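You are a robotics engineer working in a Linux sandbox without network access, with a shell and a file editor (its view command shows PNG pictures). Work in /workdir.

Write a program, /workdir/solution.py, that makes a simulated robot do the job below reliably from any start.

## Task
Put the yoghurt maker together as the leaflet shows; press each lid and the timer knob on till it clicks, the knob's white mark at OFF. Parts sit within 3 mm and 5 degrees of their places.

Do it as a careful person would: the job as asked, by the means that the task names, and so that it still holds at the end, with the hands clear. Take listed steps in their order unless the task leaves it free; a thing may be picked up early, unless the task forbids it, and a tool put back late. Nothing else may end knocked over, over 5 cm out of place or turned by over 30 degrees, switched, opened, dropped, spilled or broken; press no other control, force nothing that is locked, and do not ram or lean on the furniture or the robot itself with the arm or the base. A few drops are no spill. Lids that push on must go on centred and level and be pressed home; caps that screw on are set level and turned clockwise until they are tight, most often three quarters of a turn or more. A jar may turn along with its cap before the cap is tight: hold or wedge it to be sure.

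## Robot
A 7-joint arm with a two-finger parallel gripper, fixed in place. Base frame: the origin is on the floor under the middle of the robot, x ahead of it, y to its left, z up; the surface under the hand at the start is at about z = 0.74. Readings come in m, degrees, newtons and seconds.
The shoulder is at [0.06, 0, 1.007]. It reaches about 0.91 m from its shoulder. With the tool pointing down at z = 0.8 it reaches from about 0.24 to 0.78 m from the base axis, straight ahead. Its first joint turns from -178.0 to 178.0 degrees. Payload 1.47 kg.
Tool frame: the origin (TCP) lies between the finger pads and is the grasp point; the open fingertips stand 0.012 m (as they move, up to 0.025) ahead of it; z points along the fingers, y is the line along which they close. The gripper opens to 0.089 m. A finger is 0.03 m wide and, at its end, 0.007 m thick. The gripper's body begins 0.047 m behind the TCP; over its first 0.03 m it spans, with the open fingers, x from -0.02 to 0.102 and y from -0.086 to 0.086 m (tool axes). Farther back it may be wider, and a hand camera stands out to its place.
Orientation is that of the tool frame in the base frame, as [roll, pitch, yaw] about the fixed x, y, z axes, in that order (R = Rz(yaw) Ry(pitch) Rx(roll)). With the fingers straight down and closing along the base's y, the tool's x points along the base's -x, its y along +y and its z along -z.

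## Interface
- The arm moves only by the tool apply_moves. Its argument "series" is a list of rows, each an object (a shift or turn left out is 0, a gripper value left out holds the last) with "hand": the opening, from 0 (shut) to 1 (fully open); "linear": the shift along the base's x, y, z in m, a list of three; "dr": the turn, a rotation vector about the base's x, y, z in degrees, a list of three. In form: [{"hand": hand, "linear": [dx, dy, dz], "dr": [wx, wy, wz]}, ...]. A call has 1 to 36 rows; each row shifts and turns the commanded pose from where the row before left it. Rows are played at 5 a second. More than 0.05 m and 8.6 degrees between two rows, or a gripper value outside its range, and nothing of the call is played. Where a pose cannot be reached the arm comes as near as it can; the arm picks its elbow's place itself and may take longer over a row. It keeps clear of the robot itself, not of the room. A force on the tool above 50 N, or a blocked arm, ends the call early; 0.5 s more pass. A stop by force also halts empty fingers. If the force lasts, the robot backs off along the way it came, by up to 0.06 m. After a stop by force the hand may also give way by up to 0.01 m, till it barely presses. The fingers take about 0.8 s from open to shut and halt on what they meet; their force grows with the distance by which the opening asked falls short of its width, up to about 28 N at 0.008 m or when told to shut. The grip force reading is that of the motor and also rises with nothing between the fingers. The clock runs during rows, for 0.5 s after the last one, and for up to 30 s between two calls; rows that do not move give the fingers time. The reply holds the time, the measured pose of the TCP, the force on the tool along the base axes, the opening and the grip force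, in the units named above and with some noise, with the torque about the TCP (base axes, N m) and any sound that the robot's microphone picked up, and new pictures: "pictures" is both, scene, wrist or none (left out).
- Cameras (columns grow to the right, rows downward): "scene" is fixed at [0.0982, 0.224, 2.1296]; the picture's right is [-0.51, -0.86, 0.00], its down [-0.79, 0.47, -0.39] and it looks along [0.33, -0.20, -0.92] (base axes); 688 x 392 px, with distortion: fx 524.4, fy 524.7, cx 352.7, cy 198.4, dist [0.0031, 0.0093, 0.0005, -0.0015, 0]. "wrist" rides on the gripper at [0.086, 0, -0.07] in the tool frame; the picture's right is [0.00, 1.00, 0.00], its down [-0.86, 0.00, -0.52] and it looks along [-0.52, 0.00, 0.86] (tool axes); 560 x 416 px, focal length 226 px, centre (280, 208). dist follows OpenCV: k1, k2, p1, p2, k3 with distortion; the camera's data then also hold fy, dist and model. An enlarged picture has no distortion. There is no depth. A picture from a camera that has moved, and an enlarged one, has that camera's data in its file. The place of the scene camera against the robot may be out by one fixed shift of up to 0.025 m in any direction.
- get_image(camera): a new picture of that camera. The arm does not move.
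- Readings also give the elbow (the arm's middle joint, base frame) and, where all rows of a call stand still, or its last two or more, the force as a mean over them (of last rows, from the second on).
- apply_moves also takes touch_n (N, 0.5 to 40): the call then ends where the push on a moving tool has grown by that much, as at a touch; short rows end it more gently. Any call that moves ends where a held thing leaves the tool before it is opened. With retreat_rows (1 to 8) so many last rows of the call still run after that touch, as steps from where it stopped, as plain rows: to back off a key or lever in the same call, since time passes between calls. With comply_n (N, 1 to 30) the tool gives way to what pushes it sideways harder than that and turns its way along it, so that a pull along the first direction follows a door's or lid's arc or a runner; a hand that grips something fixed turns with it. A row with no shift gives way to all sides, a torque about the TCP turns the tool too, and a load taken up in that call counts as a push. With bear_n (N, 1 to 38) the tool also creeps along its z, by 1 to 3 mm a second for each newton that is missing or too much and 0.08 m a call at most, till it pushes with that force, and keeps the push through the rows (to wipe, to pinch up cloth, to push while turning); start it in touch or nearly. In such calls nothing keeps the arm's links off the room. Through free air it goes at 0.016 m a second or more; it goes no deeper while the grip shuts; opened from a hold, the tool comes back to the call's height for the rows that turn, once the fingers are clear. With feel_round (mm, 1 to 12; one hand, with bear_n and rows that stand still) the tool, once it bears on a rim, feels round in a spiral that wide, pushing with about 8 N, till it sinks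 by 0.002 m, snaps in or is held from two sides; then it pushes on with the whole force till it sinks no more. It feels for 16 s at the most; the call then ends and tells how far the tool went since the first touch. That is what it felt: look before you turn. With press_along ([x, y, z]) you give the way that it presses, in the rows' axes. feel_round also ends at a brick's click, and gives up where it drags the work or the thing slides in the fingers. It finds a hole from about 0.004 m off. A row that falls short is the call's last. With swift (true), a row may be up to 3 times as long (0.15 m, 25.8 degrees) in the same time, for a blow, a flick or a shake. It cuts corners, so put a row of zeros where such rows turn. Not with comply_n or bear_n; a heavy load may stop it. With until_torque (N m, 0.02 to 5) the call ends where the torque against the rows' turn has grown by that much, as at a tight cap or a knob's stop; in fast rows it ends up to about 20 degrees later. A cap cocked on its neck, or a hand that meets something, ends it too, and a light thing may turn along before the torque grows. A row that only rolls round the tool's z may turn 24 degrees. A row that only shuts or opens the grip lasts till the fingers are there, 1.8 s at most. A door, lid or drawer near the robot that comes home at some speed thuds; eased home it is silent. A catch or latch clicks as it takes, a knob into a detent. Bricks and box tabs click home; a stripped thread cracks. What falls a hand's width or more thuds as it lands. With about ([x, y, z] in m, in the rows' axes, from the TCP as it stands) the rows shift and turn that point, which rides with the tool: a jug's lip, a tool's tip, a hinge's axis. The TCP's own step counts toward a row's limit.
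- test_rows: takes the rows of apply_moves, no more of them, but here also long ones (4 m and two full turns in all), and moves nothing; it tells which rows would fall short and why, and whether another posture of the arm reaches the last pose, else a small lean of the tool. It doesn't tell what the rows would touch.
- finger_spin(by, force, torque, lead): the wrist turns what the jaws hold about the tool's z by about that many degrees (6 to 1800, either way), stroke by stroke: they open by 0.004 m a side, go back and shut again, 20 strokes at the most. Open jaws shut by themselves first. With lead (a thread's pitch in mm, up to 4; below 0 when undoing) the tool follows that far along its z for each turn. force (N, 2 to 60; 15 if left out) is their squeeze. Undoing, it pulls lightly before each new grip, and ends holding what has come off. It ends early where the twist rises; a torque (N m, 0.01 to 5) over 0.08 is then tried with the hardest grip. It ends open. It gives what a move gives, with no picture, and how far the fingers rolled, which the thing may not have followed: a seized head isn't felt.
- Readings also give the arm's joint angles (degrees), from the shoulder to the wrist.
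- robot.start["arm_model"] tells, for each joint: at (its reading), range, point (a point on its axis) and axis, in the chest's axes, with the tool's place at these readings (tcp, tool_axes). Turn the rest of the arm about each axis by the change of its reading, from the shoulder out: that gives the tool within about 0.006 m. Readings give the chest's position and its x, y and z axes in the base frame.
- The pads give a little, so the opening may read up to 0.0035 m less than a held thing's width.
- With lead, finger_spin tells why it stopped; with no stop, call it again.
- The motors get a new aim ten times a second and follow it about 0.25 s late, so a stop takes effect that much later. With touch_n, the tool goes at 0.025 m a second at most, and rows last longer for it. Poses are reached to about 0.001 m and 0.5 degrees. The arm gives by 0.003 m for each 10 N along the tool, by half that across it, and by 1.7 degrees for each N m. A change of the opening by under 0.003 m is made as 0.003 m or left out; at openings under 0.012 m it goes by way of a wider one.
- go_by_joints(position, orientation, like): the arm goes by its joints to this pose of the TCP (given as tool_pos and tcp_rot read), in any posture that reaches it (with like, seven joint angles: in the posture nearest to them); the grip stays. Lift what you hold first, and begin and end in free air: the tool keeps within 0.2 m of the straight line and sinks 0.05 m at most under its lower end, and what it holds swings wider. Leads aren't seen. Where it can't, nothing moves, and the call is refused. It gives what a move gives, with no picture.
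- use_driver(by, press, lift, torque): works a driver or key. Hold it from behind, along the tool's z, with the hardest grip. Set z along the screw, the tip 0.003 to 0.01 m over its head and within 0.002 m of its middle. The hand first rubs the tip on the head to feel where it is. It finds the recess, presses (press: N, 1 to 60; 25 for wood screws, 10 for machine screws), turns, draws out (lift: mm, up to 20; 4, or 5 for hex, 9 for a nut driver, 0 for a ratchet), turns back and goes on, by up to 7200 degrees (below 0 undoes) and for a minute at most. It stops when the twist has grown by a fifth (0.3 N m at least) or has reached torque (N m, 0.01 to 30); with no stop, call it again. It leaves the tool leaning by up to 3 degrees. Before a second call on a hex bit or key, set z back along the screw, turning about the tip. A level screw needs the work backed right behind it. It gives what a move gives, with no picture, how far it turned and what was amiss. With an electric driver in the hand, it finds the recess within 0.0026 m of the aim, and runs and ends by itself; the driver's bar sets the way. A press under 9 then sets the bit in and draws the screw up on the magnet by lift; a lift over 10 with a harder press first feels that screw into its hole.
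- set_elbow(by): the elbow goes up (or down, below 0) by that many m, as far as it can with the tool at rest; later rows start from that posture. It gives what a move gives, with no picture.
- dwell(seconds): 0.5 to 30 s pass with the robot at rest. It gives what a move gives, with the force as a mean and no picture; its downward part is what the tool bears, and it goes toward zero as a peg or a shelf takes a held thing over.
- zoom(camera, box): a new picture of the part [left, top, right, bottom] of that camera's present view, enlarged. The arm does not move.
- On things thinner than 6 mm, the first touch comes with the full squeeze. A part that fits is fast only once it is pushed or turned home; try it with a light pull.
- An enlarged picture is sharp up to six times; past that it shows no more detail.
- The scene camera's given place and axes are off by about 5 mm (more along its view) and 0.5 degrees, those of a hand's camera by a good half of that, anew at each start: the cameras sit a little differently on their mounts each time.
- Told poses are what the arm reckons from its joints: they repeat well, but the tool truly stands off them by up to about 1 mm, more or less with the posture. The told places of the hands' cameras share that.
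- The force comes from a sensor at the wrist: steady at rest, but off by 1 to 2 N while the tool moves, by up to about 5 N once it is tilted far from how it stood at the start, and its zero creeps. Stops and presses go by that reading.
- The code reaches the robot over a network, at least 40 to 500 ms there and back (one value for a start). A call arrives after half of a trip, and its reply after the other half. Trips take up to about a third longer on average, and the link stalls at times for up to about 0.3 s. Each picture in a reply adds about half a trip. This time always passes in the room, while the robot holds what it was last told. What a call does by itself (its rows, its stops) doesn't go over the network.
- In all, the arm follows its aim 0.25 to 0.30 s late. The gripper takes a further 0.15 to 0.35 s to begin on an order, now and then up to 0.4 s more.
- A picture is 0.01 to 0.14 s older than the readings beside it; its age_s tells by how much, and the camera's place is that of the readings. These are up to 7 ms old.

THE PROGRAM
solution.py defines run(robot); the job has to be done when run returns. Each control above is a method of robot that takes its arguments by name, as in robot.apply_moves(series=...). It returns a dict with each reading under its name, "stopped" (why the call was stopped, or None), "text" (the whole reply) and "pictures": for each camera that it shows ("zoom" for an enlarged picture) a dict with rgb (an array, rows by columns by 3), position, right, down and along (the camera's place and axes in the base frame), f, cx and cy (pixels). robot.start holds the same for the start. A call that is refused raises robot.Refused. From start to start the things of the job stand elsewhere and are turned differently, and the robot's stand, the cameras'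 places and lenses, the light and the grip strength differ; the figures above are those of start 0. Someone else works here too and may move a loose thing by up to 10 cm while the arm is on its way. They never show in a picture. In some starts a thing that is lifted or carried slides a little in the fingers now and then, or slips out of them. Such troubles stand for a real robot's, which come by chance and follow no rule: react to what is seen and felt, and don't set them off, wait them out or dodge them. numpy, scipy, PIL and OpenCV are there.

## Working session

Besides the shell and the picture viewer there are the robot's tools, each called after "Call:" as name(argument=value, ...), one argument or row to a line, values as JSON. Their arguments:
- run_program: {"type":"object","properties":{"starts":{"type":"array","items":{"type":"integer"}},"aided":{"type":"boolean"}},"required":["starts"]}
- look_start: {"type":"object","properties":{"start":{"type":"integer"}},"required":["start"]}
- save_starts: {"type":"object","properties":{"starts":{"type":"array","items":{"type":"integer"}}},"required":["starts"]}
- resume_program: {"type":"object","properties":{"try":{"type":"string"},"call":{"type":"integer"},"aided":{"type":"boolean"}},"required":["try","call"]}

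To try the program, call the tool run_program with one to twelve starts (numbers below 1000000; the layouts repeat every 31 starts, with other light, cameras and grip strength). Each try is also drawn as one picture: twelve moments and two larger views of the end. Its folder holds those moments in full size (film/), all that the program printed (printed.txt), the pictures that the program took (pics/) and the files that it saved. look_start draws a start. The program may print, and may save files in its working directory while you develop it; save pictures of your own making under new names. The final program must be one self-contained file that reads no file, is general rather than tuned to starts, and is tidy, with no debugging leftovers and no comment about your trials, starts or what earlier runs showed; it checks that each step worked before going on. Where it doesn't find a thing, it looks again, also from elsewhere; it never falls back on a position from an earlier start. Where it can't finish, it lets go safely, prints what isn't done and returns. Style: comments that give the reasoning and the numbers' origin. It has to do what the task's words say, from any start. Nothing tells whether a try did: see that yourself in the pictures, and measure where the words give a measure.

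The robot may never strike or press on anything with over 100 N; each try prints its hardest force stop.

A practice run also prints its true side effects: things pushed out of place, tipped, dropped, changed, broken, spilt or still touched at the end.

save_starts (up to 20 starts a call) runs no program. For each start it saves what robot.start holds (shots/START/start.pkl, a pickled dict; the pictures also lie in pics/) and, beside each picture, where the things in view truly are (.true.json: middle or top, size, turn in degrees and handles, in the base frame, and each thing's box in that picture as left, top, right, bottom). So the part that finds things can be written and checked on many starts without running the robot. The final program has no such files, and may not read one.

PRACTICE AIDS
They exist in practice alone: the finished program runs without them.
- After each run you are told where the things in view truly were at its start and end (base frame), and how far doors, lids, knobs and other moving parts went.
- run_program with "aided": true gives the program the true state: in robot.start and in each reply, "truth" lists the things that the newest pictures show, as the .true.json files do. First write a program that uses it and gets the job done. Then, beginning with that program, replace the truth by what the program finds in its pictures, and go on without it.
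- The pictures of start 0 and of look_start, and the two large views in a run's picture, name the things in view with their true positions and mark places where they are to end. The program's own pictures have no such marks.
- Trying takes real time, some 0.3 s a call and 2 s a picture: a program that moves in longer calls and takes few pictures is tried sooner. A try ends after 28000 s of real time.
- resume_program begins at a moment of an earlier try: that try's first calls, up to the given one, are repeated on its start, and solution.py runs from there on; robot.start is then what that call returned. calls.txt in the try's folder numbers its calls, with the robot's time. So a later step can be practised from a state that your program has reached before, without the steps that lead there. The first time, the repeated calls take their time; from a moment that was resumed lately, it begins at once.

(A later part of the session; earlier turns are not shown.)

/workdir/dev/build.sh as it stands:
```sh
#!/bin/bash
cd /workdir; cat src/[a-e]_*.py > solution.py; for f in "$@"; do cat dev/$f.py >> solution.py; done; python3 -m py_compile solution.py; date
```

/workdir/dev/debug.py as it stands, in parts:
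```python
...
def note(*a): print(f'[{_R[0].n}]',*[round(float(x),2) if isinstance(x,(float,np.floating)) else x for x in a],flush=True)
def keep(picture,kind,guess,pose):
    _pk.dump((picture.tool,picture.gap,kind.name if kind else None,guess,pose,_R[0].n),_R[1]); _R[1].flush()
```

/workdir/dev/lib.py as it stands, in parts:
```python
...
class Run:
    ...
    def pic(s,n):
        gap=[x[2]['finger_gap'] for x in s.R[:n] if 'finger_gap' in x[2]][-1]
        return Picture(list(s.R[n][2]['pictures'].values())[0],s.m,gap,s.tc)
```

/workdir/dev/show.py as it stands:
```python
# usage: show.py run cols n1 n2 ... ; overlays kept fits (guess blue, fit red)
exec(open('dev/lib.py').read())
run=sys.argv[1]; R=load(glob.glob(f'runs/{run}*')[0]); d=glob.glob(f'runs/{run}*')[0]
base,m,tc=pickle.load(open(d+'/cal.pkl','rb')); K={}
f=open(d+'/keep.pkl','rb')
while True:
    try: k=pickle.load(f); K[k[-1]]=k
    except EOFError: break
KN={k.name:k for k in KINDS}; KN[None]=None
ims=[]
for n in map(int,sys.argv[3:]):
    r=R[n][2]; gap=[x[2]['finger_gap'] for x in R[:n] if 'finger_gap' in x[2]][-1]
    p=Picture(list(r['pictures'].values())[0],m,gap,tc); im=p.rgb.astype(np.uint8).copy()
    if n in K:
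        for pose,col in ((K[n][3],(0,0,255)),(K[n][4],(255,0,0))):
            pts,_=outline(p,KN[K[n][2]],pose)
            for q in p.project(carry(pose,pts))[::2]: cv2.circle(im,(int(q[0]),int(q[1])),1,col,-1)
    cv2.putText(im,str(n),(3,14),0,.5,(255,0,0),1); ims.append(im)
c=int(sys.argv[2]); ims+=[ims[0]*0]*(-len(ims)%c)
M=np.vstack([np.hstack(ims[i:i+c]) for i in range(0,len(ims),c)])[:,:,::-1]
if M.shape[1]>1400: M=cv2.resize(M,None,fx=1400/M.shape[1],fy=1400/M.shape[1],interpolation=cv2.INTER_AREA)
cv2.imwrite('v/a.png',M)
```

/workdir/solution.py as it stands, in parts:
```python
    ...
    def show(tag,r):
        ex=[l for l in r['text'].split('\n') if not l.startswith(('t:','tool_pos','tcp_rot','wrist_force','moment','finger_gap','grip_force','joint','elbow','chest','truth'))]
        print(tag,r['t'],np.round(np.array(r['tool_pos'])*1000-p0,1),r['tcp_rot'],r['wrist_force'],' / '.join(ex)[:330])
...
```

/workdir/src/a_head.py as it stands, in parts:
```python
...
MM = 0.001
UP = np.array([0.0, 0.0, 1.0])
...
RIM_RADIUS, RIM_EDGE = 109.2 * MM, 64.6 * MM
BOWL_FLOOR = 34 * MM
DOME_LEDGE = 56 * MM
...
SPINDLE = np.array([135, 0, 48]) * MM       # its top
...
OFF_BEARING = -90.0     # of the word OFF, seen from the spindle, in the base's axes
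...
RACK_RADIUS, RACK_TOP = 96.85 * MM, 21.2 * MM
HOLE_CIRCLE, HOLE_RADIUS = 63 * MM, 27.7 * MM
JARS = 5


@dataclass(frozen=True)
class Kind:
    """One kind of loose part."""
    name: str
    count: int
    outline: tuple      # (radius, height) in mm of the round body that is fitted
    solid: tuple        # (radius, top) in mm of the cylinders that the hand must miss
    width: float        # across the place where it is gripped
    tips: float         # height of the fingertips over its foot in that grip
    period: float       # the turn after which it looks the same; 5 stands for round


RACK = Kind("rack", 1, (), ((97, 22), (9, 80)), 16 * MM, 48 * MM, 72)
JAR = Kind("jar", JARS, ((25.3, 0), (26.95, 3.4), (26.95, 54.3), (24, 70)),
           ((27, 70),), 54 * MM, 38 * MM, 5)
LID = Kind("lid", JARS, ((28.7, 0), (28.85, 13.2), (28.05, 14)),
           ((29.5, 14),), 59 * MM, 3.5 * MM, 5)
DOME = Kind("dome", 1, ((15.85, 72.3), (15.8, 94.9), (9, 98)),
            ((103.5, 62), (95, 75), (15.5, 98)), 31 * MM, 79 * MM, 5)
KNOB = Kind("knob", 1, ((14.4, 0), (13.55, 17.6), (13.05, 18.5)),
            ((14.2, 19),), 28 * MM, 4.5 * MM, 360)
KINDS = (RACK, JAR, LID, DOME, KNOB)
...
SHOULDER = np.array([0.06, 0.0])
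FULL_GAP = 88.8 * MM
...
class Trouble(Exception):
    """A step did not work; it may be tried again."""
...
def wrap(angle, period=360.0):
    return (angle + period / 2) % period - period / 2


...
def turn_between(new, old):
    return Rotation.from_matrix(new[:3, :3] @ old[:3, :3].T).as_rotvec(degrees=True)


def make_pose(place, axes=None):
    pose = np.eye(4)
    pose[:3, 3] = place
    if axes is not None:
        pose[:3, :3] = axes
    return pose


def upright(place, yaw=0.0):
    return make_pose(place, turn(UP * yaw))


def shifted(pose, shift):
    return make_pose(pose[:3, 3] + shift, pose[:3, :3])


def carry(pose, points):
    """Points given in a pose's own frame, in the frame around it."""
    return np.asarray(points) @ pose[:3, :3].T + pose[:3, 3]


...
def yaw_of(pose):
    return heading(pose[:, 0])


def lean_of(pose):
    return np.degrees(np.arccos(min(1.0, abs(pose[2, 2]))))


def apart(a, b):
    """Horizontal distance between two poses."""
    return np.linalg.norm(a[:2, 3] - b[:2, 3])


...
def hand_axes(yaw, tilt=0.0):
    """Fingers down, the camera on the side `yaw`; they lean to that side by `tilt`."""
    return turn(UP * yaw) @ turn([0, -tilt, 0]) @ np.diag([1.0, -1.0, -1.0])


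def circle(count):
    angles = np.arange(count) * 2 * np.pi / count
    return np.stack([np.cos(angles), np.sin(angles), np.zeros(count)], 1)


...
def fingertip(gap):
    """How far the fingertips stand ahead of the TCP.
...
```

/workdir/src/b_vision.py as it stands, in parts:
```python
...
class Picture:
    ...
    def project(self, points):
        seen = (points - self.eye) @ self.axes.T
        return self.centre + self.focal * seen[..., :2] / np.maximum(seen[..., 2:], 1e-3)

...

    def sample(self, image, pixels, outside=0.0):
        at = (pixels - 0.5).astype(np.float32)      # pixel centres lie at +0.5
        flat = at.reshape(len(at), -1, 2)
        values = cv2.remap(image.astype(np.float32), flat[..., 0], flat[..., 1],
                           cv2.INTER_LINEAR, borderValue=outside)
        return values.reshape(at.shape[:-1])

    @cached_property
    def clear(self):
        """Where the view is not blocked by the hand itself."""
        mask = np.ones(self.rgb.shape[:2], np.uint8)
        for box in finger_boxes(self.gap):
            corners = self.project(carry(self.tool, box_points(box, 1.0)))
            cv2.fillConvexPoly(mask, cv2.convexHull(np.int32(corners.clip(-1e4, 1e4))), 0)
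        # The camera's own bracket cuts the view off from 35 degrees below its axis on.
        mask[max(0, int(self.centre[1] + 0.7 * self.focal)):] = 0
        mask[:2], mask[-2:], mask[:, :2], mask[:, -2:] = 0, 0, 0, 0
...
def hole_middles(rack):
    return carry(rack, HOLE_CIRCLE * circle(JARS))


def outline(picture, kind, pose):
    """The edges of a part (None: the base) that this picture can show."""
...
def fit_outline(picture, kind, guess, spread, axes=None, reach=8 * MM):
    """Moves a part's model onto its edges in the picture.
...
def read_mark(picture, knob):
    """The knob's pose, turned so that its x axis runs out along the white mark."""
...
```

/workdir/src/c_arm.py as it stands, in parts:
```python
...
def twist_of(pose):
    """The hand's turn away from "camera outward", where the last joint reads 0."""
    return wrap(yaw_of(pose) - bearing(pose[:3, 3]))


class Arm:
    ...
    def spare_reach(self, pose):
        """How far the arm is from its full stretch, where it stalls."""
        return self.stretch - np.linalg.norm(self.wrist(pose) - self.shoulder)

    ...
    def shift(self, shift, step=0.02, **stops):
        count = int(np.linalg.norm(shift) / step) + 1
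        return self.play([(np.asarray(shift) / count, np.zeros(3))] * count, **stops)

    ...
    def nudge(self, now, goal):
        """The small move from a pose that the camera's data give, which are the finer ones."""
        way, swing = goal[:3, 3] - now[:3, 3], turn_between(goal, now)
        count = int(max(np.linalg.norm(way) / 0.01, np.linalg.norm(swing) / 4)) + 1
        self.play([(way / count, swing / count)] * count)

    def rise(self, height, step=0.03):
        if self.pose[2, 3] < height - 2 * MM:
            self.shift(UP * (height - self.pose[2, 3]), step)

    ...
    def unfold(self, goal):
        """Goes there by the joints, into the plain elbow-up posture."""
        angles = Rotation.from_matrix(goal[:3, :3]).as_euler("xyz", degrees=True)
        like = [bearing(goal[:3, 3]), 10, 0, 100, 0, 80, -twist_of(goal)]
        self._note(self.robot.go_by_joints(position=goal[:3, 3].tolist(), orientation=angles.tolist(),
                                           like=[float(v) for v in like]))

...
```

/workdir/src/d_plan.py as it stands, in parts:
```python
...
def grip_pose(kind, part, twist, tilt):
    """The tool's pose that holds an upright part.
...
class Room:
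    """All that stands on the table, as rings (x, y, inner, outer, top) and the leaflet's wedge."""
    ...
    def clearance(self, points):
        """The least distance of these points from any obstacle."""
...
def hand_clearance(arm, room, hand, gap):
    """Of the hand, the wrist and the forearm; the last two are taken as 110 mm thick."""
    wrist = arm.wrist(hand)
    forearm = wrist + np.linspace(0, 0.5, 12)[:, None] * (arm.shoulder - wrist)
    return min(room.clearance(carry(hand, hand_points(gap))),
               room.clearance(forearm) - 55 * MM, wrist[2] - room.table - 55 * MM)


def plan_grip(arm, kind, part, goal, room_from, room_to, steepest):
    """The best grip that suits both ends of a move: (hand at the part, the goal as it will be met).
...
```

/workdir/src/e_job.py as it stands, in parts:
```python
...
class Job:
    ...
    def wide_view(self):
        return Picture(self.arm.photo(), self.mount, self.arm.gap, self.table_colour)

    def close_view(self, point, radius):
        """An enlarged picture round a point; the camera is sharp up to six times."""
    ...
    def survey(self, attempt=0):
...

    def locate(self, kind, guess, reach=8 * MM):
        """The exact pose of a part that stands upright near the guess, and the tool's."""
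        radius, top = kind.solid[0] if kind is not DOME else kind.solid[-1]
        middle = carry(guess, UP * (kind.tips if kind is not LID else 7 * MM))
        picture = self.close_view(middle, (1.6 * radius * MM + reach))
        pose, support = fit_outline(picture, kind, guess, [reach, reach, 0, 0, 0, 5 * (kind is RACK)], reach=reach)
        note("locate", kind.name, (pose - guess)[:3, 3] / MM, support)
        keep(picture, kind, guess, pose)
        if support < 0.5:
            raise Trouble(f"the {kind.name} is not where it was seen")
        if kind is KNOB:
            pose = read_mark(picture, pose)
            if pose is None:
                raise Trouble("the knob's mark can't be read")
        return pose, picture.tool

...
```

View /workdir/v/a.png

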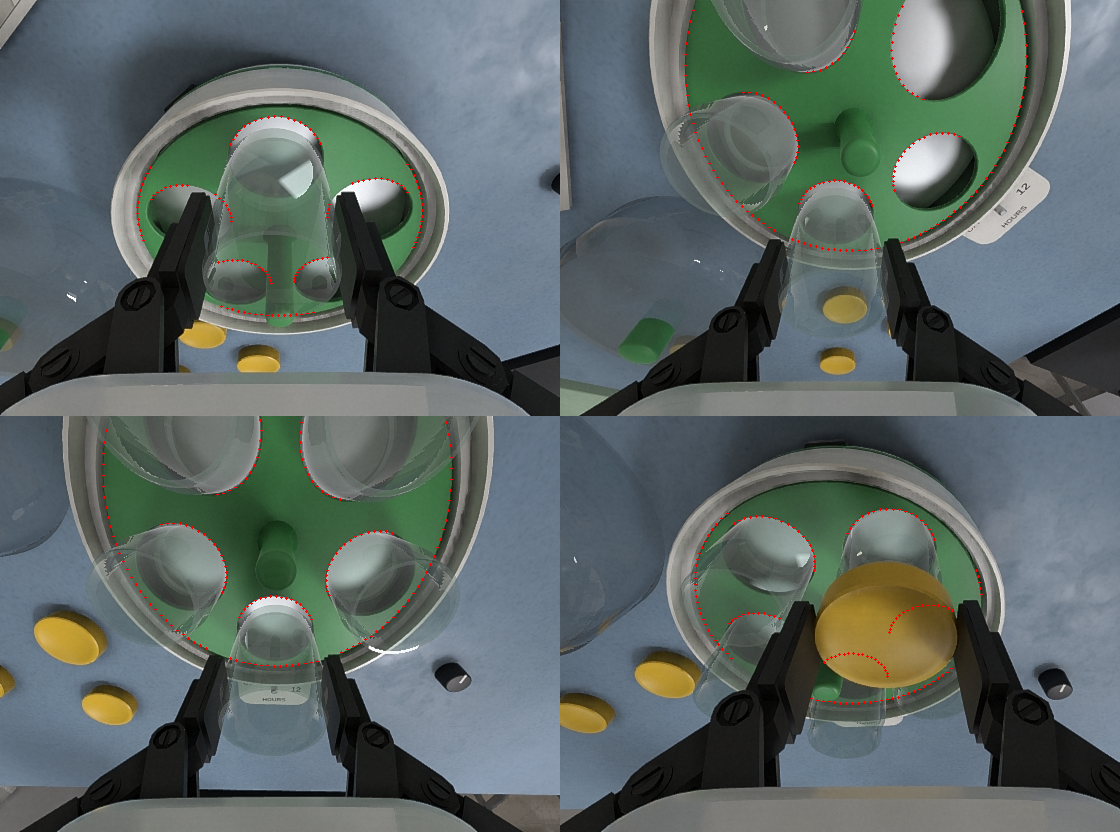

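```bash
cd /workdir
python3 - <<'E'
p='src/a_head.py'; s=open(p).read()
s=s.replace('''    period: float       # the turn after which it looks the same; 5 stands for round
''','''    period: float       # the turn after which it looks the same; 5 stands for round

    @property
    def radius(self):
        return self.solid[0][0] * MM

    @property
    def height(self):
        return self.solid[-1][1] * MM
''')
s=s.replace('''JARS = 5
''','''JARS = 5
LID_SEAT = 60 * MM      # a lid's foot over its jar's
KNOB_SEAT = 37.5 * MM
''')
open(p,'w').write(s)

p='src/b_vision.py'; s=open(p).read()
s=s.replace('''    @cached_property
    def masks(self):''','''    def hide(self, kind, pose):
        """Takes a part in the foreground out of the clear view."""
        points = np.concatenate([circle(48) * (kind.radius + MM) + UP * z
                                 for z in (0, kind.solid[0][1] * MM)])
        pixels = self.project(carry(pose, points)).clip(-1e4, 1e4)
        cv2.fillConvexPoly(self.clear, cv2.convexHull(np.int32(pixels)), 0)

    @cached_property
    def masks(self):''')
open(p,'w').write(s)

p='src/e_job.py'; s=open(p).read()
s=s[:s.index('    def locate')]
s+='''    def view_of(self, kind, pose, margin):
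        """A picture filled by what is fitted of a part; pixels under 0.2 mm gain nothing."""
        radius, low, high = (RACK_RADIUS / MM, 0, 40) if kind is RACK else (
            kind.outline[1][0], kind.outline[0][1], kind.outline[-1][1])
        size = 1.25 * np.hypot(radius, (high - low) / 2) * MM + margin
        return self.close_view(carry(pose, UP * (low + high) / 2 * MM), max(size, 42 * MM))

    def locate(self, kind, guess, reach):
        """The exact pose of a part that stands upright near the guess, and the tool's."""
        picture = self.view_of(kind, guess, reach)
        pose, support = fit_outline(picture, kind, guess, [reach, reach, 0, 0, 0, 5 * (kind is RACK)],
                                    reach=reach)
        note("locate", kind.name, (pose - guess)[:3, 3] / MM, support)
        keep(picture, kind, guess, pose)
        if support < 0.55:
            raise Trouble(f"the {kind.name} is not where it was seen")
        if kind is KNOB:
            pose = read_mark(picture, pose)
            if pose is None:
                raise Trouble("the knob's mark can't be read")
        return pose, picture.tool

    def check_hold(self):
        """Measures how the held part sits in the fingers now; returns the tool's pose.

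        Between flat pads it can only slide along them and swing about the line
        between them.
        """
        kind, held = self.held
        if self.arm.gap < kind.width - 5 * MM:
            raise Trouble(f"the {kind.name} has left the fingers")
        picture = self.view_of(kind, self.arm.pose @ held, 8 * MM)
        spread = [2 * MM, 0.3 * MM, 3 * MM, 0, 5, 3 * (kind is RACK)]
        pose, support = fit_outline(picture, kind, picture.tool @ held, spread, picture.tool[:3, :3])
        now = np.linalg.inv(picture.tool) @ pose
        note("hold", kind.name, (now - held)[:3, 3] / MM, turn_between(now, held), support, self.arm.gap / MM)
        keep(picture, kind, picture.tool @ held, pose)
        if support > 0.8 and (np.linalg.norm((now - held)[:3, 3]) > 1.2 * MM or kind is RACK):
            note("MOVED IN HAND" if np.linalg.norm((now - held)[:3, 3]) > 1.2 * MM else "")
            self.held = kind, now
        return picture.tool

    def sight_base(self):
        """Measures the base, and the rack in it, from where the hand is; returns the tool's pose.

        The arm's reckoning differs by a millimetre between postures, and the rack
        has a millimetre of play, so this is done just before each part goes in.
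        """
        picture = self.close_view(carry(self.base, [0.015, 0, RIM_EDGE]), 0.135)
        if self.held and self.held[0] in (RACK, LID, KNOB):
            picture.hide(self.held[0], picture.tool @ self.held[1])
        base, support = fit_outline(picture, None, self.base, [4 * MM, 4 * MM, 1 * MM, 0, 0, 0])
        note("base", (base - self.base)[:3, 3] / MM, support)
        keep(picture, None, self.base, base)
        if support < 0.5:
            raise Trouble("the base is not where it was seen")
        self.base = base
        if self.count(RACK) and not self.count(DOME):
            for kind, pose in self.fitted:
                if kind is LID:
                    picture.hide(kind, base @ pose)
            guess = base @ self.fitted[0][1]
            rack, support = fit_outline(picture, RACK, guess, [2 * MM, 2 * MM, 0.5 * MM, 0, 0, 2], reach=3 * MM)
            note("rack", (rack - guess)[:3, 3] / MM, wrap(yaw_of(rack) - yaw_of(guess)), support)
            if support > 0.5:
                self.fitted[0] = RACK, np.linalg.inv(base) @ rack
        return picture.tool

    # -------------------------------------------------------------- moving

    def count(self, kind):
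        return sum(other is kind for other, _ in self.fitted)

    def room(self, *without):
        parts = self.loose + [(kind, self.base @ pose) for kind, pose in self.fitted]
        return Room(self.base, self.leaflet,
                    [(kind, pose) for kind, pose in parts if not any(pose is other for other in without)])

    def safe_height(self):
        """For the fingertips, or the foot of what they carry."""
        return max(self.table + CARRY_HEIGHT, self.room().rings[:, 4].max() + 20 * MM)

    def travel(self, goal):
        """To a pose above the parts. Far out, the hand moves only radially, to miss the leaflet."""
        def pulled_in(pose):
            way = np.append(pose[:2, 3] - SHOULDER, 0)
            return shifted(pose, way * min(0, 0.62 / np.linalg.norm(way) - 1))

        if apart(self.arm.pose, goal) > 0.1:
            for far in (self.arm.pose, goal):
                if apart(far, pulled_in(far)) > 0.08:
                    self.arm.go(pulled_in(far))
        self.arm.go(goal)

    def lower(self, distance, step=5 * MM):
        """Straight down till a touch; tells whether the way was free. 5 N is well over the noise."""
        return self.arm.shift(-UP * distance, step, touch_n=5)

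    def look_down_on(self, kind, part):
        for tilt in range(0, 61, 5):
            hover = shifted(grip_pose(kind, part, 0, tilt), UP * (self.safe_height() - self.table))
            if self.arm.spare_reach(hover) > 12 * MM:
                break
        self.arm.opening = FULL_GAP
        self.travel(hover)
        return self.locate(kind, part, 15 * MM)[0]

    # -------------------------------------------------------------- handling

    def take(self, kind, part, hand):
        grip = np.linalg.inv(part) @ hand
        lift = self.safe_height() - part[2, 3]
        over = kind.height - kind.tips + 12 * MM
        self.arm.opening = kind.width + OPEN_TO_TAKE
        self.travel(shifted(hand, UP * lift))
        if not self.lower(lift - over):
            raise Trouble("the hand met something on its way down")
        part, tool = self.locate(kind, part, 8 * MM)
        self.arm.nudge(tool, shifted(part @ grip, UP * over))
        if not self.lower(over):
            raise Trouble(f"the fingers landed on the {kind.name}")
        part, tool = self.locate(kind, part, 3 * MM)
        held = np.linalg.inv(tool) @ part
        note("held", (held - np.linalg.inv(grip))[:3, 3] / MM)
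        held[1, 3] = 0      # the fingers centre it
        self.arm.grip(kind.width - 10 * MM)     # the full force comes at 8 mm
        if not -4 * MM < self.arm.gap - kind.width < 2 * MM:
            raise Trouble(f"the fingers did not close on the {kind.name}")
        self.held = kind, held
        if not self.arm.shift(UP * lift, 0.02):
            raise Trouble(f"lifting the {kind.name} failed ({self.arm.stopped})")
        self.check_hold()

    def hand_for(self, goal, height=0.0):
        return shifted(goal @ np.linalg.inv(self.held[1]), UP * height)

    def foot_height(self):
        return (self.arm.pose @ self.held[1])[2, 3]

    def let_go(self):
        self.arm.grip(self.held[0].width + OPEN_TO_LEAVE)
        self.held = None

    def set_down(self, goal):
        kind = self.held[0]
        lift = self.safe_height() - goal[2, 3]
        self.travel(self.hand_for(goal, lift))
        self.check_hold()
        self.arm.go(self.hand_for(goal, lift))
        self.lower(lift - 15 * MM)
        self.lower(20 * MM, 2 * MM)
        note("down", (self.foot_height() - goal[2, 3]) / MM)
        self.let_go()
        self.loose.append((kind, goal))
        self.arm.shift(UP * lift, 0.02)

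    def place_of(self, kind):
        """Where the next part of this kind belongs, in the base's frame; far holes come first."""
        if kind is RACK:
            return upright(UP * BOWL_FLOOR)
        if kind is DOME:
            return upright(UP * DOME_LEDGE)
        if kind is KNOB:
            return upright([SPINDLE[0], 0, KNOB_SEAT], OFF_BEARING)
        hole = hole_middles(self.fitted[0][1])[(2, 3, 1, 4, 0)[self.count(kind)]]
        return upright(hole + UP * LID_SEAT * (kind is LID))

    def set_in(self, spin):
        """Lowers the held part into its place, turned by `spin`, and lets go."""
        kind = self.held[0]
        entry, tolerance = {RACK: (25, 8), JAR: (30, 10), LID: (18, 5), DOME: (20, 5), KNOB: (20, 5)}[kind]

        def goal():
            return self.base @ self.place_of(kind) @ spin

        lift = self.safe_height() - goal()[2, 3]
        self.travel(self.hand_for(goal(), lift))
        tool = self.check_hold()
        if kind is not RACK:
            tool = self.sight_base()
        self.arm.nudge(tool, self.hand_for(goal(), lift))
        if not self.lower(lift - entry * MM):
            raise Trouble(f"the {kind.name} met something on its way down")
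        self.check_hold()
        self.arm.nudge(self.sight_base(), self.hand_for(goal(), entry * MM))
        middle = self.arm.pose[:3, 3]
        for offset in np.vstack([np.zeros(3), 1.3 * MM * circle(4), 2.6 * MM * circle(7)]):
            if offset.any():
                self.arm.shift(UP * 4 * MM)
                self.arm.shift((middle + offset - self.arm.pose[:3, 3]) * [1, 1, 0])
            self.lower(self.foot_height() - goal()[2, 3] + 4 * MM, 2 * MM)
            note("touch", offset / MM, (self.arm.pose @ self.held[1] - goal())[:3, 3] / MM, self.arm.force)
            if self.foot_height() - goal()[2, 3] < tolerance * MM:
                break
        else:
            raise Trouble(f"the {kind.name} won't go in")
        self.check_hold()
        self.let_go()
        if kind in (LID, KNOB):
            self.press_home(kind, goal())
        self.fitted.append((kind, self.place_of(kind)))
        self.arm.rise(self.safe_height() + 35 * MM, 0.02)

    def press_home(self, kind, pose):
        """Presses with the shut fingertips: a held part slides in the fingers before it clicks."""
        top, yaw = carry(pose, UP * kind.height), yaw_of(self.arm.pose)
        for tilt in range(0, 41, 5):
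            axes = hand_axes(yaw, tilt)
            hand = make_pose(top - axes @ [-13 * MM * (tilt > 0), 0, fingertip(0)], axes)
            if (self.arm.spare_reach(shifted(hand, UP * 0.02)) > 6 * MM
                    and (kind is LID or hand_clearance(self.arm, self.room(), hand, 0.0) > 3 * MM)):
                break
        self.arm.shift(UP * (kind.height + 15 * MM), 0.015)
        self.arm.grip(0.0)
        self.arm.go(shifted(hand, UP * 15 * MM))
        self.lower(20 * MM, 2 * MM)
        note("tips", tilt, (self.arm.pose - hand)[:3, 3] / MM)
        clicks = self.arm.clicks
        for _ in range(20):
            self.arm.shift(-UP * 1.5 * MM, 0.8 * MM)
            note("press", (self.arm.pose - hand)[:3, 3] / MM, self.arm.force, self.arm.clicks - clicks)
            if self.arm.clicks > clicks or np.linalg.norm(self.arm.force) > 44:
                break
        self.arm.shift(UP * 25 * MM, 5 * MM)

    # -------------------------------------------------------------- the steps

    def free_spot(self, kind, part):
        room = self.room(part)
        spots = [np.array([x, y, self.table]) for x in np.arange(0.34, 0.62, 0.02) for y in np.arange(-0.4, 0.41, 0.02)]
        return upright(max(spots, key=lambda p: min(room.clearance(p[None]) - kind.radius, 0.07) - 0.03 * np.linalg.norm(p - part[:3, 3])))

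    def fit_one(self, kind):
        mine = [p for k, p in self.loose if k is kind]
        if not mine:
            raise Trouble(f"no {kind.name} was found")
        part = min(mine, key=lambda p: np.linalg.norm(p[:2, 3] - SHOULDER))
        part[:] = self.look_down_on(kind, part)
        goal = self.base @ self.place_of(kind)
        room = self.room(part)
        plan = plan_grip(self.arm, kind, part, goal, room, room, {JAR: 20, LID: 20, KNOB: 0}.get(kind, 60))
        direct = plan is not None
        if plan is None:
            plan = plan_grip(self.arm, kind, part, self.free_spot(kind, part), room, room, 65)
        hand, end = plan
        note("PLAN", kind.name, part[:2, 3], direct, lean_of(hand), twist_of(hand))
        self.take(kind, part, hand)
        self.loose = [(k, p) for k, p in self.loose if p is not part]
        if direct:
            self.set_in(np.linalg.inv(goal) @ end)
        else:
            self.set_down(end)

    def assemble(self):
        self.arm.rise(1.08)
        self.arm.unfold(make_pose([0.48, 0, 1.12], hand_axes(0)))
        self.survey()
        for kind in KINDS:
            failures = 0
            while self.count(kind) < kind.count and failures < 3:
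                try:
                    self.fit_one(kind)
                except Trouble as why:
                    print("TROUBLE", why)
                    failures += 1
                    if self.held and self.arm.gap > kind.width - 5 * MM:
                        return
                    self.held = None
                    self.arm.opening = FULL_GAP
                    self.arm.rise(self.safe_height() + 0.04)
                    self.survey()
        self.arm.rise(1.0)
        self.wide_view()


'''
open(p,'w').write(s)
E
cat > dev/x_run.py <<'E'
def run(robot):
    import sys
    sys.stdout=open('out.txt','w')
    robot=Rec(robot); _R[:]=[robot,open('keep.pkl','wb')]; j=Job(robot)
    try: j.assemble()
    finally:
        _pk.dump((j.base,j.mount,j.table_colour),open('cal.pkl','wb')); sys.stdout.flush()
E
dev/build.sh debug x_run
```

```text
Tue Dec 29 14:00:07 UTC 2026
```

Call:
run_program(
  starts=[7],
  aided=true,
)

```text
start 7: the program ran to its end; ended at 587 s after 413 calls; force stops 0; side effects: ym cover is still touched; picture: runs/009_start7/film.png
truly, at the start (base frame, m): yoghurt maker base middle [0.603, 0.02, 0.773], turned -90.0 degrees; green jar rack middle [0.666, -0.242, 0.78], turned -87.0 degrees; glass yoghurt jar middle [0.344, -0.063, 0.775], turned 31.0 degrees; glass yoghurt jar middle [0.303, -0.206, 0.775], turned 117.0 degrees; glass yoghurt jar middle [0.479, -0.25, 0.775], turned -116.0 degrees; glass yoghurt jar middle [0.389, -0.402, 0.775], turned -105.0 degrees; glass yoghurt jar middle [0.527, -0.432, 0.775], turned 77.0 degrees; clear dome cover middle [0.705, 0.263, 0.789], turned -92.0 degrees; yellow jar lid middle [0.42, 0.223, 0.747], turned -89.0 degrees; yellow jar lid middle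 [0.52, 0.227, 0.747], turned -144.0 degrees; yellow jar lid middle [0.461, 0.357, 0.747], turned -148.0 degrees; yellow jar lid middle [0.466, 0.495, 0.747], turned -166.0 degrees; yellow jar lid middle [0.677, 0.437, 0.747], turned -17.0 degrees; black timer knob middle [0.483, -0.18, 0.749], turned 173.0 degrees
truly, at the end (base frame, m): yoghurt maker base middle [0.603, 0.02, 0.773], turned -90.0 degrees; green jar rack middle [0.632, 0.02, 0.814], turned -89.0 degrees; glass yoghurt jar middle [0.683, -0.017, 0.809], turned 6.0 degrees; glass yoghurt jar middle [0.682, 0.058, 0.809], turned -152.0 degrees; glass yoghurt jar middle [0.612, -0.04, 0.809], turned -26.0 degrees; glass yoghurt jar middle [0.61, 0.08, 0.809], turned -115.0 degrees; glass yoghurt jar middle [0.568, 0.019, 0.809], turned 123.0 degrees; clear dome cover middle [0.632, 0.02, 0.864], turned -112.0 degrees; yellow jar lid middle [0.683, -0.017, 0.84], turned -123.0 degrees; yellow jar lid middle [0.682, 0.058, 0.84], turned 6.0 degrees; yellow jar lid middle [0.612, -0.04, 0.84], turned 161.0 degrees; yellow jar lid middle [0.61, 0.08, 0.84], turned 163.0 degrees; yellow jar lid middle [0.568, 0.019, 0.84], turned -27.0 degrees; black timer knob middle [0.483, -0.18, 0.749], turned 173.0 degrees; leaflet middle [0.929, 0.02, 0.873], turned -90.0 degrees
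```

```bash
cd /workdir; grep -v -E "locate|hold|base|\] $" runs/009_start7/out.txt | cut -c1-90 | awk '/PLAN lid/{n++} !(n>1 && /press/ && !/ 1$/)' | head -120; grep -i click runs/009_start7/log.txt | head -2 | cut -c100-400
```

```text
[22] PLAN rack [ 0.66 -0.24] True 0.0 0.0
[28] held [-0.17  0.06  0.02]
[39] touch [0. 0. 0.] [ 1.09 -0.7   0.12] [-0.2 -0.3  0.6]
[44] PLAN jar [ 0.34 -0.06] True 0.0 0.0
[50] held [0.22 0.42 0.5 ]
[56] rack [ 0.83 -0.64 -0.03] 0.09 0.96
[60] rack [ 0.12 -0.08 -0.3 ] 0.0 0.93
[62] touch [0. 0. 0.] [ 1.45  0.05 -0.32] [ 0.  -0.1  0.1]
[67] PLAN jar [ 0.3  -0.21] True 0.0 0.0
[73] held [ 0.16  1.09 -0.05]
[79] rack [-0.05  1.1   0.23] -0.14 0.9
[83] rack [ 0.12  0.1  -0.18] 0.02 0.89
[85] touch [0. 0. 0.] [ 0.42  0.09 -0.12] [-0.1  0.4  0.9]
[90] PLAN jar [ 0.48 -0.25] True 0.0 0.0
[96] held [ 0.37  0.55 -0.79]
[102] rack [-0.27 -0.59  0.23] -0.05 1.0
[106] rack [ 0.1   0.08 -0.03] 0.03 0.99
[108] touch [0. 0. 0.] [ 0.83 -0.64 -0.37] [0.  0.  0.6]
[113] PLAN jar [ 0.39 -0.4 ] True 5.0 0.0
[119] held [ 0.22 -0.24  0.57]
[125] rack [-0.12 -0.44 -0.02] 0.03 0.98
[129] rack [ 0.09 -0.12  0.03] -0.02 0.97
[131] touch [0. 0. 0.] [ 1.03  0.16 -0.22] [0.  0.1 0.2]
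[136] PLAN jar [ 0.53 -0.43] True 0.0 0.0
[142] held [-0.42  0.07  0.16]
[145] MOVED IN HAND
[148] rack [-0.02  0.2   0.01] 0.11 0.99
[152] rack [ 0.13 -0.02 -0.03] -0.04 0.99
[154] touch [0. 0. 0.] [ 1.04  0.45 -0.61] [-0.1  0.1  0.2]
[159] PLAN lid [0.42 0.22] True 0.0 0.0
[165] held [0.57 0.28 0.14]
[171] rack [ 0.39 -0.29  0.06] 0.03 0.97
[175] rack [ 0.02 -0.03  0.05] 0.07 0.98
[177] touch [0. 0. 0.] [ 2.17 -0.2  -0.1 ] [0.1 0.1 1. ]
[183] tips 0 [ 1.18 -0.1  -0.33]
[184] press [ 0.88 -0.4  -0.43] [-0.4  0.1  3.4] 0
[185] press [ 0.98 -0.3  -0.53] [ 0.  -0.2  4.4] 0
[186] press [ 1.28 -0.3  -0.53] [0.3 0.2 6.7] 0
[187] press [ 1.28 -0.3  -0.63] [-0.1  0.2  8. ] 0
[188] press [ 1.58 -0.3  -0.73] [-1.2  0.1 10.6] 0
[189] press [ 1.68 -0.2  -0.83] [-2.3  0.3 12.2] 0
[190] press [ 1.98 -0.1  -0.93] [-3.6  0.2 14.8] 0
[191] press [ 2.18 -0.1  -0.93] [-4.8  0.2 16.2] 0
[192] press [ 1.68 -0.   -2.03] [-5.6  0.1 18.1] 0
[193] press [ 1.78  0.1  -2.03] [-6.5  0.3 19.7] 0
[194] press [ 1.88  0.2  -2.13] [-8.2  0.2 22.4] 0
[195] press [ 1.98  0.3  -2.13] [-9.7  0.3 25.2] 0
[196] press [ 1.98  0.4  -2.13] [-8.9  0.7 26.2] 0
[197] press [ 1.98  0.5  -2.13] [-10.1   0.8  28.9] 0
[198] press [ 2.08  0.5  -2.23] [-10.9   0.9  30.3] 0
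[199] press [ 2.18  0.7  -2.13] [-12.4   0.8  33.1] 0
[200] press [ 2.38  0.9  -2.13] [-13.9   0.9  35.8] 0
[201] press [ 2.48  0.9  -2.13] [-14.8   1.   37.2] 0
[202] press [ 2.58  1.   -2.23] [-16.5   0.9  40.3] 0
[203] press [ 2.68  1.   -2.23] [-17.1   0.8  41.5] 0
[207] PLAN lid [0.52 0.23] True 0.0 120.0
[213] held [0.39 0.07 0.17]
[218] MOVED IN HAND
[219] rack [-0.39 -0.09 -0.26] 0.38 0.96
[223] rack [-0.07 -0.08 -0.08] -0.1 0.96
[225] touch [0. 0. 0.] [ 1.05 -0.08  0.36] [0.2 0.  0.1]
[231] tips 0 [ 0.32 -0.07  0.04]
[255] PLAN lid [0.46 0.36] True 0.0 0.0
[261] held [-0.02  0.31 -0.14]
[267] rack [0.41 0.76 0.12] -1.06 0.92
[271] rack [ 0.11 -0.04 -0.03] 0.02 0.92
[273] touch [0. 0. 0.] [0.91 0.34 0.47] [0.1 0.2 1.1]
[279] tips 0 [-0.26 -0.01 -0.25]
[303] PLAN lid [0.47 0.5 ] True 0.0 0.0
[309] held [-0.29 -0.17  0.59]
[315] rack [-1.15  0.93 -0.2 ] 2.96 0.92
[319] rack [ 0.1  -0.04 -0.1 ] -0.05 0.89
[321] touch [0. 0. 0.] [1.12 0.35 0.94] [0.2 0.1 0.7]
[327] tips 0 [ 0.59 -0.02  0.25]
[352] PLAN lid [0.68 0.44] True 20.0 44.91
[358] held [-0.16  0.03  0.25]
[365] rack [-1.07 -0.75  0.31] -1.52 0.99
[369] rack [0.09 0.05 0.08] 0.0 0.97
[371] touch [0. 0. 0.] [1.16 0.01 0.08] [-0.1 -0.1  0.7]
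[377] tips 0 [1.02 0.02 0.04]
[397] PLAN dome [0.7  0.26] True 5.0 0.0
[403] held [-0.15  0.2  -0.48]
[406] MOVED IN HAND
[409] rack [ 1.67  0.25 -0.26] 0.11 0.9
[412] MOVED IN HAND
```

```bash
cd /workdir && sed -n '183,204p' runs/009_start7/log.txt | cut -c1-200 | sed -n '1,3p;9,12p;21,22p'; grep -A1 -E "hold" runs/009_start7/out.txt | grep -B1 MOVED; tail -8 runs/009_start7/out.txt; tail -3 runs/009_start7/log.txt | cut -c1-250; python3 - <<'E'
exec(open('dev/lib.py').read())
r=Run('009'); print(r.R[192][2]['text']); print(set(k for x in r.R for k in x[2]))
E
awk '/press/{print}' runs/009_start7/out.txt | awk '{print $1,$0}' | cut -d' ' -f2- | sed -n '21,100p' | awk 'NR%2==0' | cut -c1-70
```

```text
183 apply {'touch_n': 5, 'n': 11, 'd': [0.0, 0.0, -20.0], 'h': 0.0} t=280.2 p=[0.6822, -0.0182, 0.8727] F=[0.1, -0.3, 0.7] gap=0.0 q=[-4, 34, 3, 85, -2, 61, 2] stopped in row 11: the force on the tool
184 apply {'n': 2, 'd': [0.0, 0.0, -1.5], 'h': 0.0} t=281.3 p=[0.6819, -0.0185, 0.8726] F=[-0.4, 0.1, 3.4] gap=0.0 q=[-4, 34, 3, 85, -2, 60, 2] 
185 apply {'n': 2, 'd': [0.0, 0.0, -1.5], 'h': 0.0} t=282.4 p=[0.682, -0.0184, 0.8725] F=[0.0, -0.2, 4.4] gap=0.0 q=[-4, 34, 3, 85, -2, 60, 2] 
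191 apply {'n': 2, 'd': [0.0, 0.0, -1.5], 'h': 0.0} t=288.9 p=[0.6832, -0.0182, 0.8721] F=[-4.8, 0.2, 16.2] gap=0.0 q=[-4, 35, 3, 85, -2, 60, 2] 
192 apply {'n': 2, 'd': [0.0, 0.0, -1.5], 'h': 0.0} t=290.0 p=[0.6827, -0.0181, 0.871] F=[-5.6, 0.1, 18.1] gap=0.0 q=[-4, 35, 3, 85, -2, 60, 2] heard: snap
193 apply {'n': 2, 'd': [0.0, 0.0, -1.5], 'h': 0.0} t=291.1 p=[0.6828, -0.018, 0.871] F=[-6.5, 0.3, 19.7] gap=0.0 q=[-4, 35, 3, 85, -2, 60, 2] 
194 apply {'n': 2, 'd': [0.0, 0.0, -1.5], 'h': 0.0} t=292.2 p=[0.6829, -0.0179, 0.8709] F=[-8.2, 0.2, 22.4] gap=0.0 q=[-4, 35, 3, 85, -2, 60, 2] 
203 apply {'n': 2, 'd': [0.0, 0.0, -1.5], 'h': 0.0} t=302.1 p=[0.6837, -0.0171, 0.8708] F=[-17.1, 0.8, 41.5] gap=0.0 q=[-4, 35, 3, 85, -2, 60, 2] 
204 apply {'n': 6, 'd': [0.0, 0.0, 25.0], 'h': 0.0} t=304.0 p=[0.6832, -0.0171, 0.8713] F=[-0.3, 1.3, 8.3] gap=0.0 q=[-4, 35, 3, 85, -2, 60, 2] 
[145] hold jar [-0.9   0.13  0.98] [-0.   -0.29  0.  ] 0.95 54.0
[145] MOVED IN HAND
--
[218] hold lid [-0.94  0.07  0.78] [ 0.   -0.13 -0.  ] 0.96 58.0
[218] MOVED IN HAND
--
[406] hold dome [-1.3   0.07 -0.04] [ 0.   -1.15  0.  ] 1.0 31.3
[406] MOVED IN HAND
--
[412] hold dome [-2.22  0.06  0.06] [ 0.  -1.4  0. ] 0.84 31.3
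[412] MOVED IN HAND
[406] MOVED IN HAND
[408] hold dome [-0.35 -0.    0.27] [ 0.   -0.02  0.  ] 0.96 31.3
[409] base [-0.9   0.57 -0.56] 0.67
[409] rack [ 1.67  0.25 -0.26] 0.11 0.9
[412] hold dome [-2.22  0.06  0.06] [ 0.  -1.4  0. ] 0.84 31.3
[412] MOVED IN HAND
[413] base [-0.29 -0.21  0.21] 0.38
TROUBLE the base is not where it was seen
411 apply {'touch_n': 5, 'n': 12, 'd': [0.0, 0.0, -57.9], 'h': 21.0} t=586.0 p=[0.6305, 0.0199, 0.9212] F=[0.2, -0.1, -1.7] gap=0.0313 q=[-8, 17, 12, 105, -4, 52, 3] 
412 zoom
413 zoom
t: 290.0
tool_pos: [0.6827, -0.0181, 0.871]
tcp_rot: [-179.9, -0.5, -2.7]
wrist_force: [-5.6, 0.1, 18.1]
moment: [0.03, 0.26, 0.01]
finger_gap: 0.0
grip_force: 21.7
joint angles: [-3.8, 34.6, 2.7, 85.1, -1.7, 60.0, 2.0]
elbow: [0.269, -0.0111, 1.2189]
joints allow a turn about the tool's z of: [190.0, -200.0]
chest position: [-0.0004, -0.0001, 1.0069]
chest axes: [[1.0, 0.0, 0.0005], [0.0, 1.0, 0.0], [-0.0005, 0.0, 1.0]]
heard: snap
{'1.51 times; it has an f, cx and cy of its own', '2.86 times; it has an f, cx and cy of its own', '1.90 times; it has an f, cx and cy of its own', 'stopped in row 11', 'grip_force', '2.04 times; it has an f, cx and cy of its own', '1.89 times; it has an f, cx and cy of its own', '1.88 times; it has an f, cx and cy of its own', '1.28 times; it has an f, cx and cy of its own', '4.20 times; it has an f, cx and cy of its own', 'finger_gap', 'stopped in row 15', '1.53 times; it has an f, cx and cy of its own', '1.37 times; it has an f, cx and cy of its own', '1.12 times; it has an f, cx and cy of its own', '1.33 times; it has an f, cx and cy of its own', '3.11 times; it has an f, cx and cy of its own', 'joint angles', 'arm_model', 'stopped in row 17', '4.18 times; it has an f, cx and cy of its own', 'taken', '2.07 times; it has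 an f, cx and cy of its own', '4.48 times; it has an f, cx and cy of its own', '2.55 times; it has an f, cx and cy of its own', '3.22 times; it has an f, cx and cy of its own', '1.08 times; it has an f, cx and cy of its own', 'elbow', 'text', '4.21 times; it has an f, cx and cy of its own', '1.31 times; it has an f, cx and cy of its own', '2.52 times; it has an f, cx and cy of its own', '1.18 times; it has an f, cx and cy of its own', '1.00 times; it has an f, cx and cy of its own', '1.92 times; it has an f, cx and cy of its own', '2.93 times; it has an f, cx and cy of its own', '5.96 times; it has an f, cx and cy of its own', 'tool_pos', '5.47 times; it has an f, cx and cy of its own', '1.76 times; it has an f, cx and cy of its own', 'tcp_rot', "joints allow a turn about the tool's z of", '2.70 times; it has an f, cx and cy of its own', '2.89 times; it has an f, cx and cy of its own', '3.38 times; it has an f, cx and cy of its own', '2.72 times; it has an f, cx and cy of its own', '5.40 times; it has an f, cx and cy of its own', 'mean force', '1.36 times; it has an f, cx and cy of its own', '4.57 times; it has an f, cx and cy of its own', '1.34 times; it has an f, cx and cy of its own', '2.76 times; it has an f, cx and cy of its own', '2.95 times; it has an f, cx and cy of its own', '4.73 times; it has an f, cx and cy of its own', '2.77 times; it has an f, cx and cy of its own', '1.30 times; it has an f, cx and cy of its own', 't', '1.40 times; it has an f, cx and cy of its own', '2.44 times; it has an f, cx and cy of its own', '1.17 times; it has an f, cx and cy of its own', '1.75 times; it has an f, cx and cy of its own', '2.06 times; it has an f, cx and cy of its own', 'chest position', '2.67 times; it has an f, cx and cy of its own', '3.20 times; it has an f, cx and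 cy of its own', '2.11 times; it has an f, cx and cy of its own', 'wrist_force', 'chest axes', 'stopped', 'pictures', 'stopped in row 12', '1.38 times; it has an f, cx and cy of its own', '1.93 times; it has an f, cx and cy of its own', '1.66 times; it has an f, cx and cy of its own', '1.65 times; it has an f, cx and cy of its own', '2.90 times; it has an f, cx and cy of its own', 'truth', '1.73 times; it has an f, cx and cy of its own', '2.51 times; it has an f, cx and cy of its own', '1.23 times; it has an f, cx and cy of its own', '2.54 times; it has an f, cx and cy of its own', 'stopped in row 18', '2.45 times; it has an f, cx and cy of its own', '1.15 times; it has an f, cx and cy of its own', 'moment', '1.86 times; it has an f, cx and cy of its own', 'heard', '1.21 times; it has an f, cx and cy of its own'}
[233] press [ 0.22  0.13 -0.16] [-0.1  0.   3.9] 0
[235] press [ 0.52  0.13 -0.36] [-0.9 -0.8  7.7] 0
[237] press [ 1.42  0.23 -0.46] [-2.3 -1.1 10.7] 0
[239] press [ 1.82 -0.07 -0.66] [-3.  -0.9 15.6] 0
[241] press [ 2.32  0.33 -0.86] [-5.  -1.  19.4] 0
[243] press [ 2.02 -0.07 -1.96] [-8.1 -1.4 24.6] 0
[245] press [ 2.32 -0.07 -1.96] [-9.5 -2.1 28.2] 0
[247] press [ 2.32  0.13 -1.86] [-12.6  -2.   32.5] 0
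[249] press [ 2.62  0.03 -1.86] [-15.   -2.4  36.7] 0
[251] press [ 2.92  0.03 -1.86] [-17.4  -2.6  41. ] 0
[281] press [ 0.14  0.09 -0.35] [-1.6  0.3  4.9] 0
[283] press [ 0.34  0.29 -0.55] [-1.3  0.2  8.6] 0
[285] press [ 1.04  0.29 -0.75] [-3.6  0.4 13.5] 0
[287] press [ 1.54  0.09 -0.95] [-4.9  1.  18. ] 0
[289] press [ 2.04 -0.01 -1.35] [-6.3  0.3 21.9] 0
[291] press [ 2.14 -0.11 -2.15] [-8.4  0.3 27.3] 0
[293] press [ 2.34 -0.01 -2.25] [-10.8   0.4  31.9] 0
[295] press [ 3.04 -0.31 -2.25] [-10.4   0.3  35.8] 0
[297] press [ 4.04 -0.51 -1.95] [-12.4   0.5  39.9] 0
[299] press [ 4.54 -0.71 -1.95] [-12.3   0.4  43.9] 0
[329] press [ 0.69 -0.12  0.15] [-0.5 -0.4  5. ] 0
[331] press [ 0.99 -0.02 -0.05] [-1.5 -0.2  9.4] 0
[333] press [ 1.69 -0.12 -0.15] [-3.4 -0.6 13.8] 0
[335] press [ 2.09 -0.22 -0.15] [-3.7 -0.2 18. ] 0
[337] press [ 2.79 -0.12 -1.15] [-5.4 -0.5 20.7] 0
[339] press [ 3.19 -0.02 -1.45] [-5.7 -0.9 25.8] 0
[341] press [ 3.69  0.18 -1.65] [-8.1 -1.3 30.6] 0
[343] press [ 4.19  0.28 -1.65] [-8.7 -0.9 34.6] 0
[345] press [ 4.99  0.48 -1.65] [-10.6  -1.1  39.2] 0
[347] press [ 5.29  0.58 -1.65] [-10.3  -1.4  42.9] 0
[379] press [ 1.22  0.02 -0.26] [-0.7  0.3  5.5] 0
[381] press [ 1.42  0.12 -0.66] [-2.1 -0.7 10.2] 0
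[383] press [ 2.52  0.22 -0.66] [-3.9 -0.8 15. ] 0
[385] press [ 3.22  0.12 -0.96] [-4.9  0.1 19.5] 0
[387] press [ 2.92  0.02 -1.96] [-8.  -0.2 23.1] 0
[389] press [ 3.12  0.02 -2.06] [-10.8  -1.1  30.2] 0
[391] press [ 3.22  0.12 -2.06] [-13.1  -1.2  35. ] 0
[393] press [ 3.52 -0.18 -2.16] [-16.7  -1.6  41.4] 0
```

```bash
cd /workdir && python3 dev/show.py 009 2 403 409 412 413
```

```text
(no output)
```

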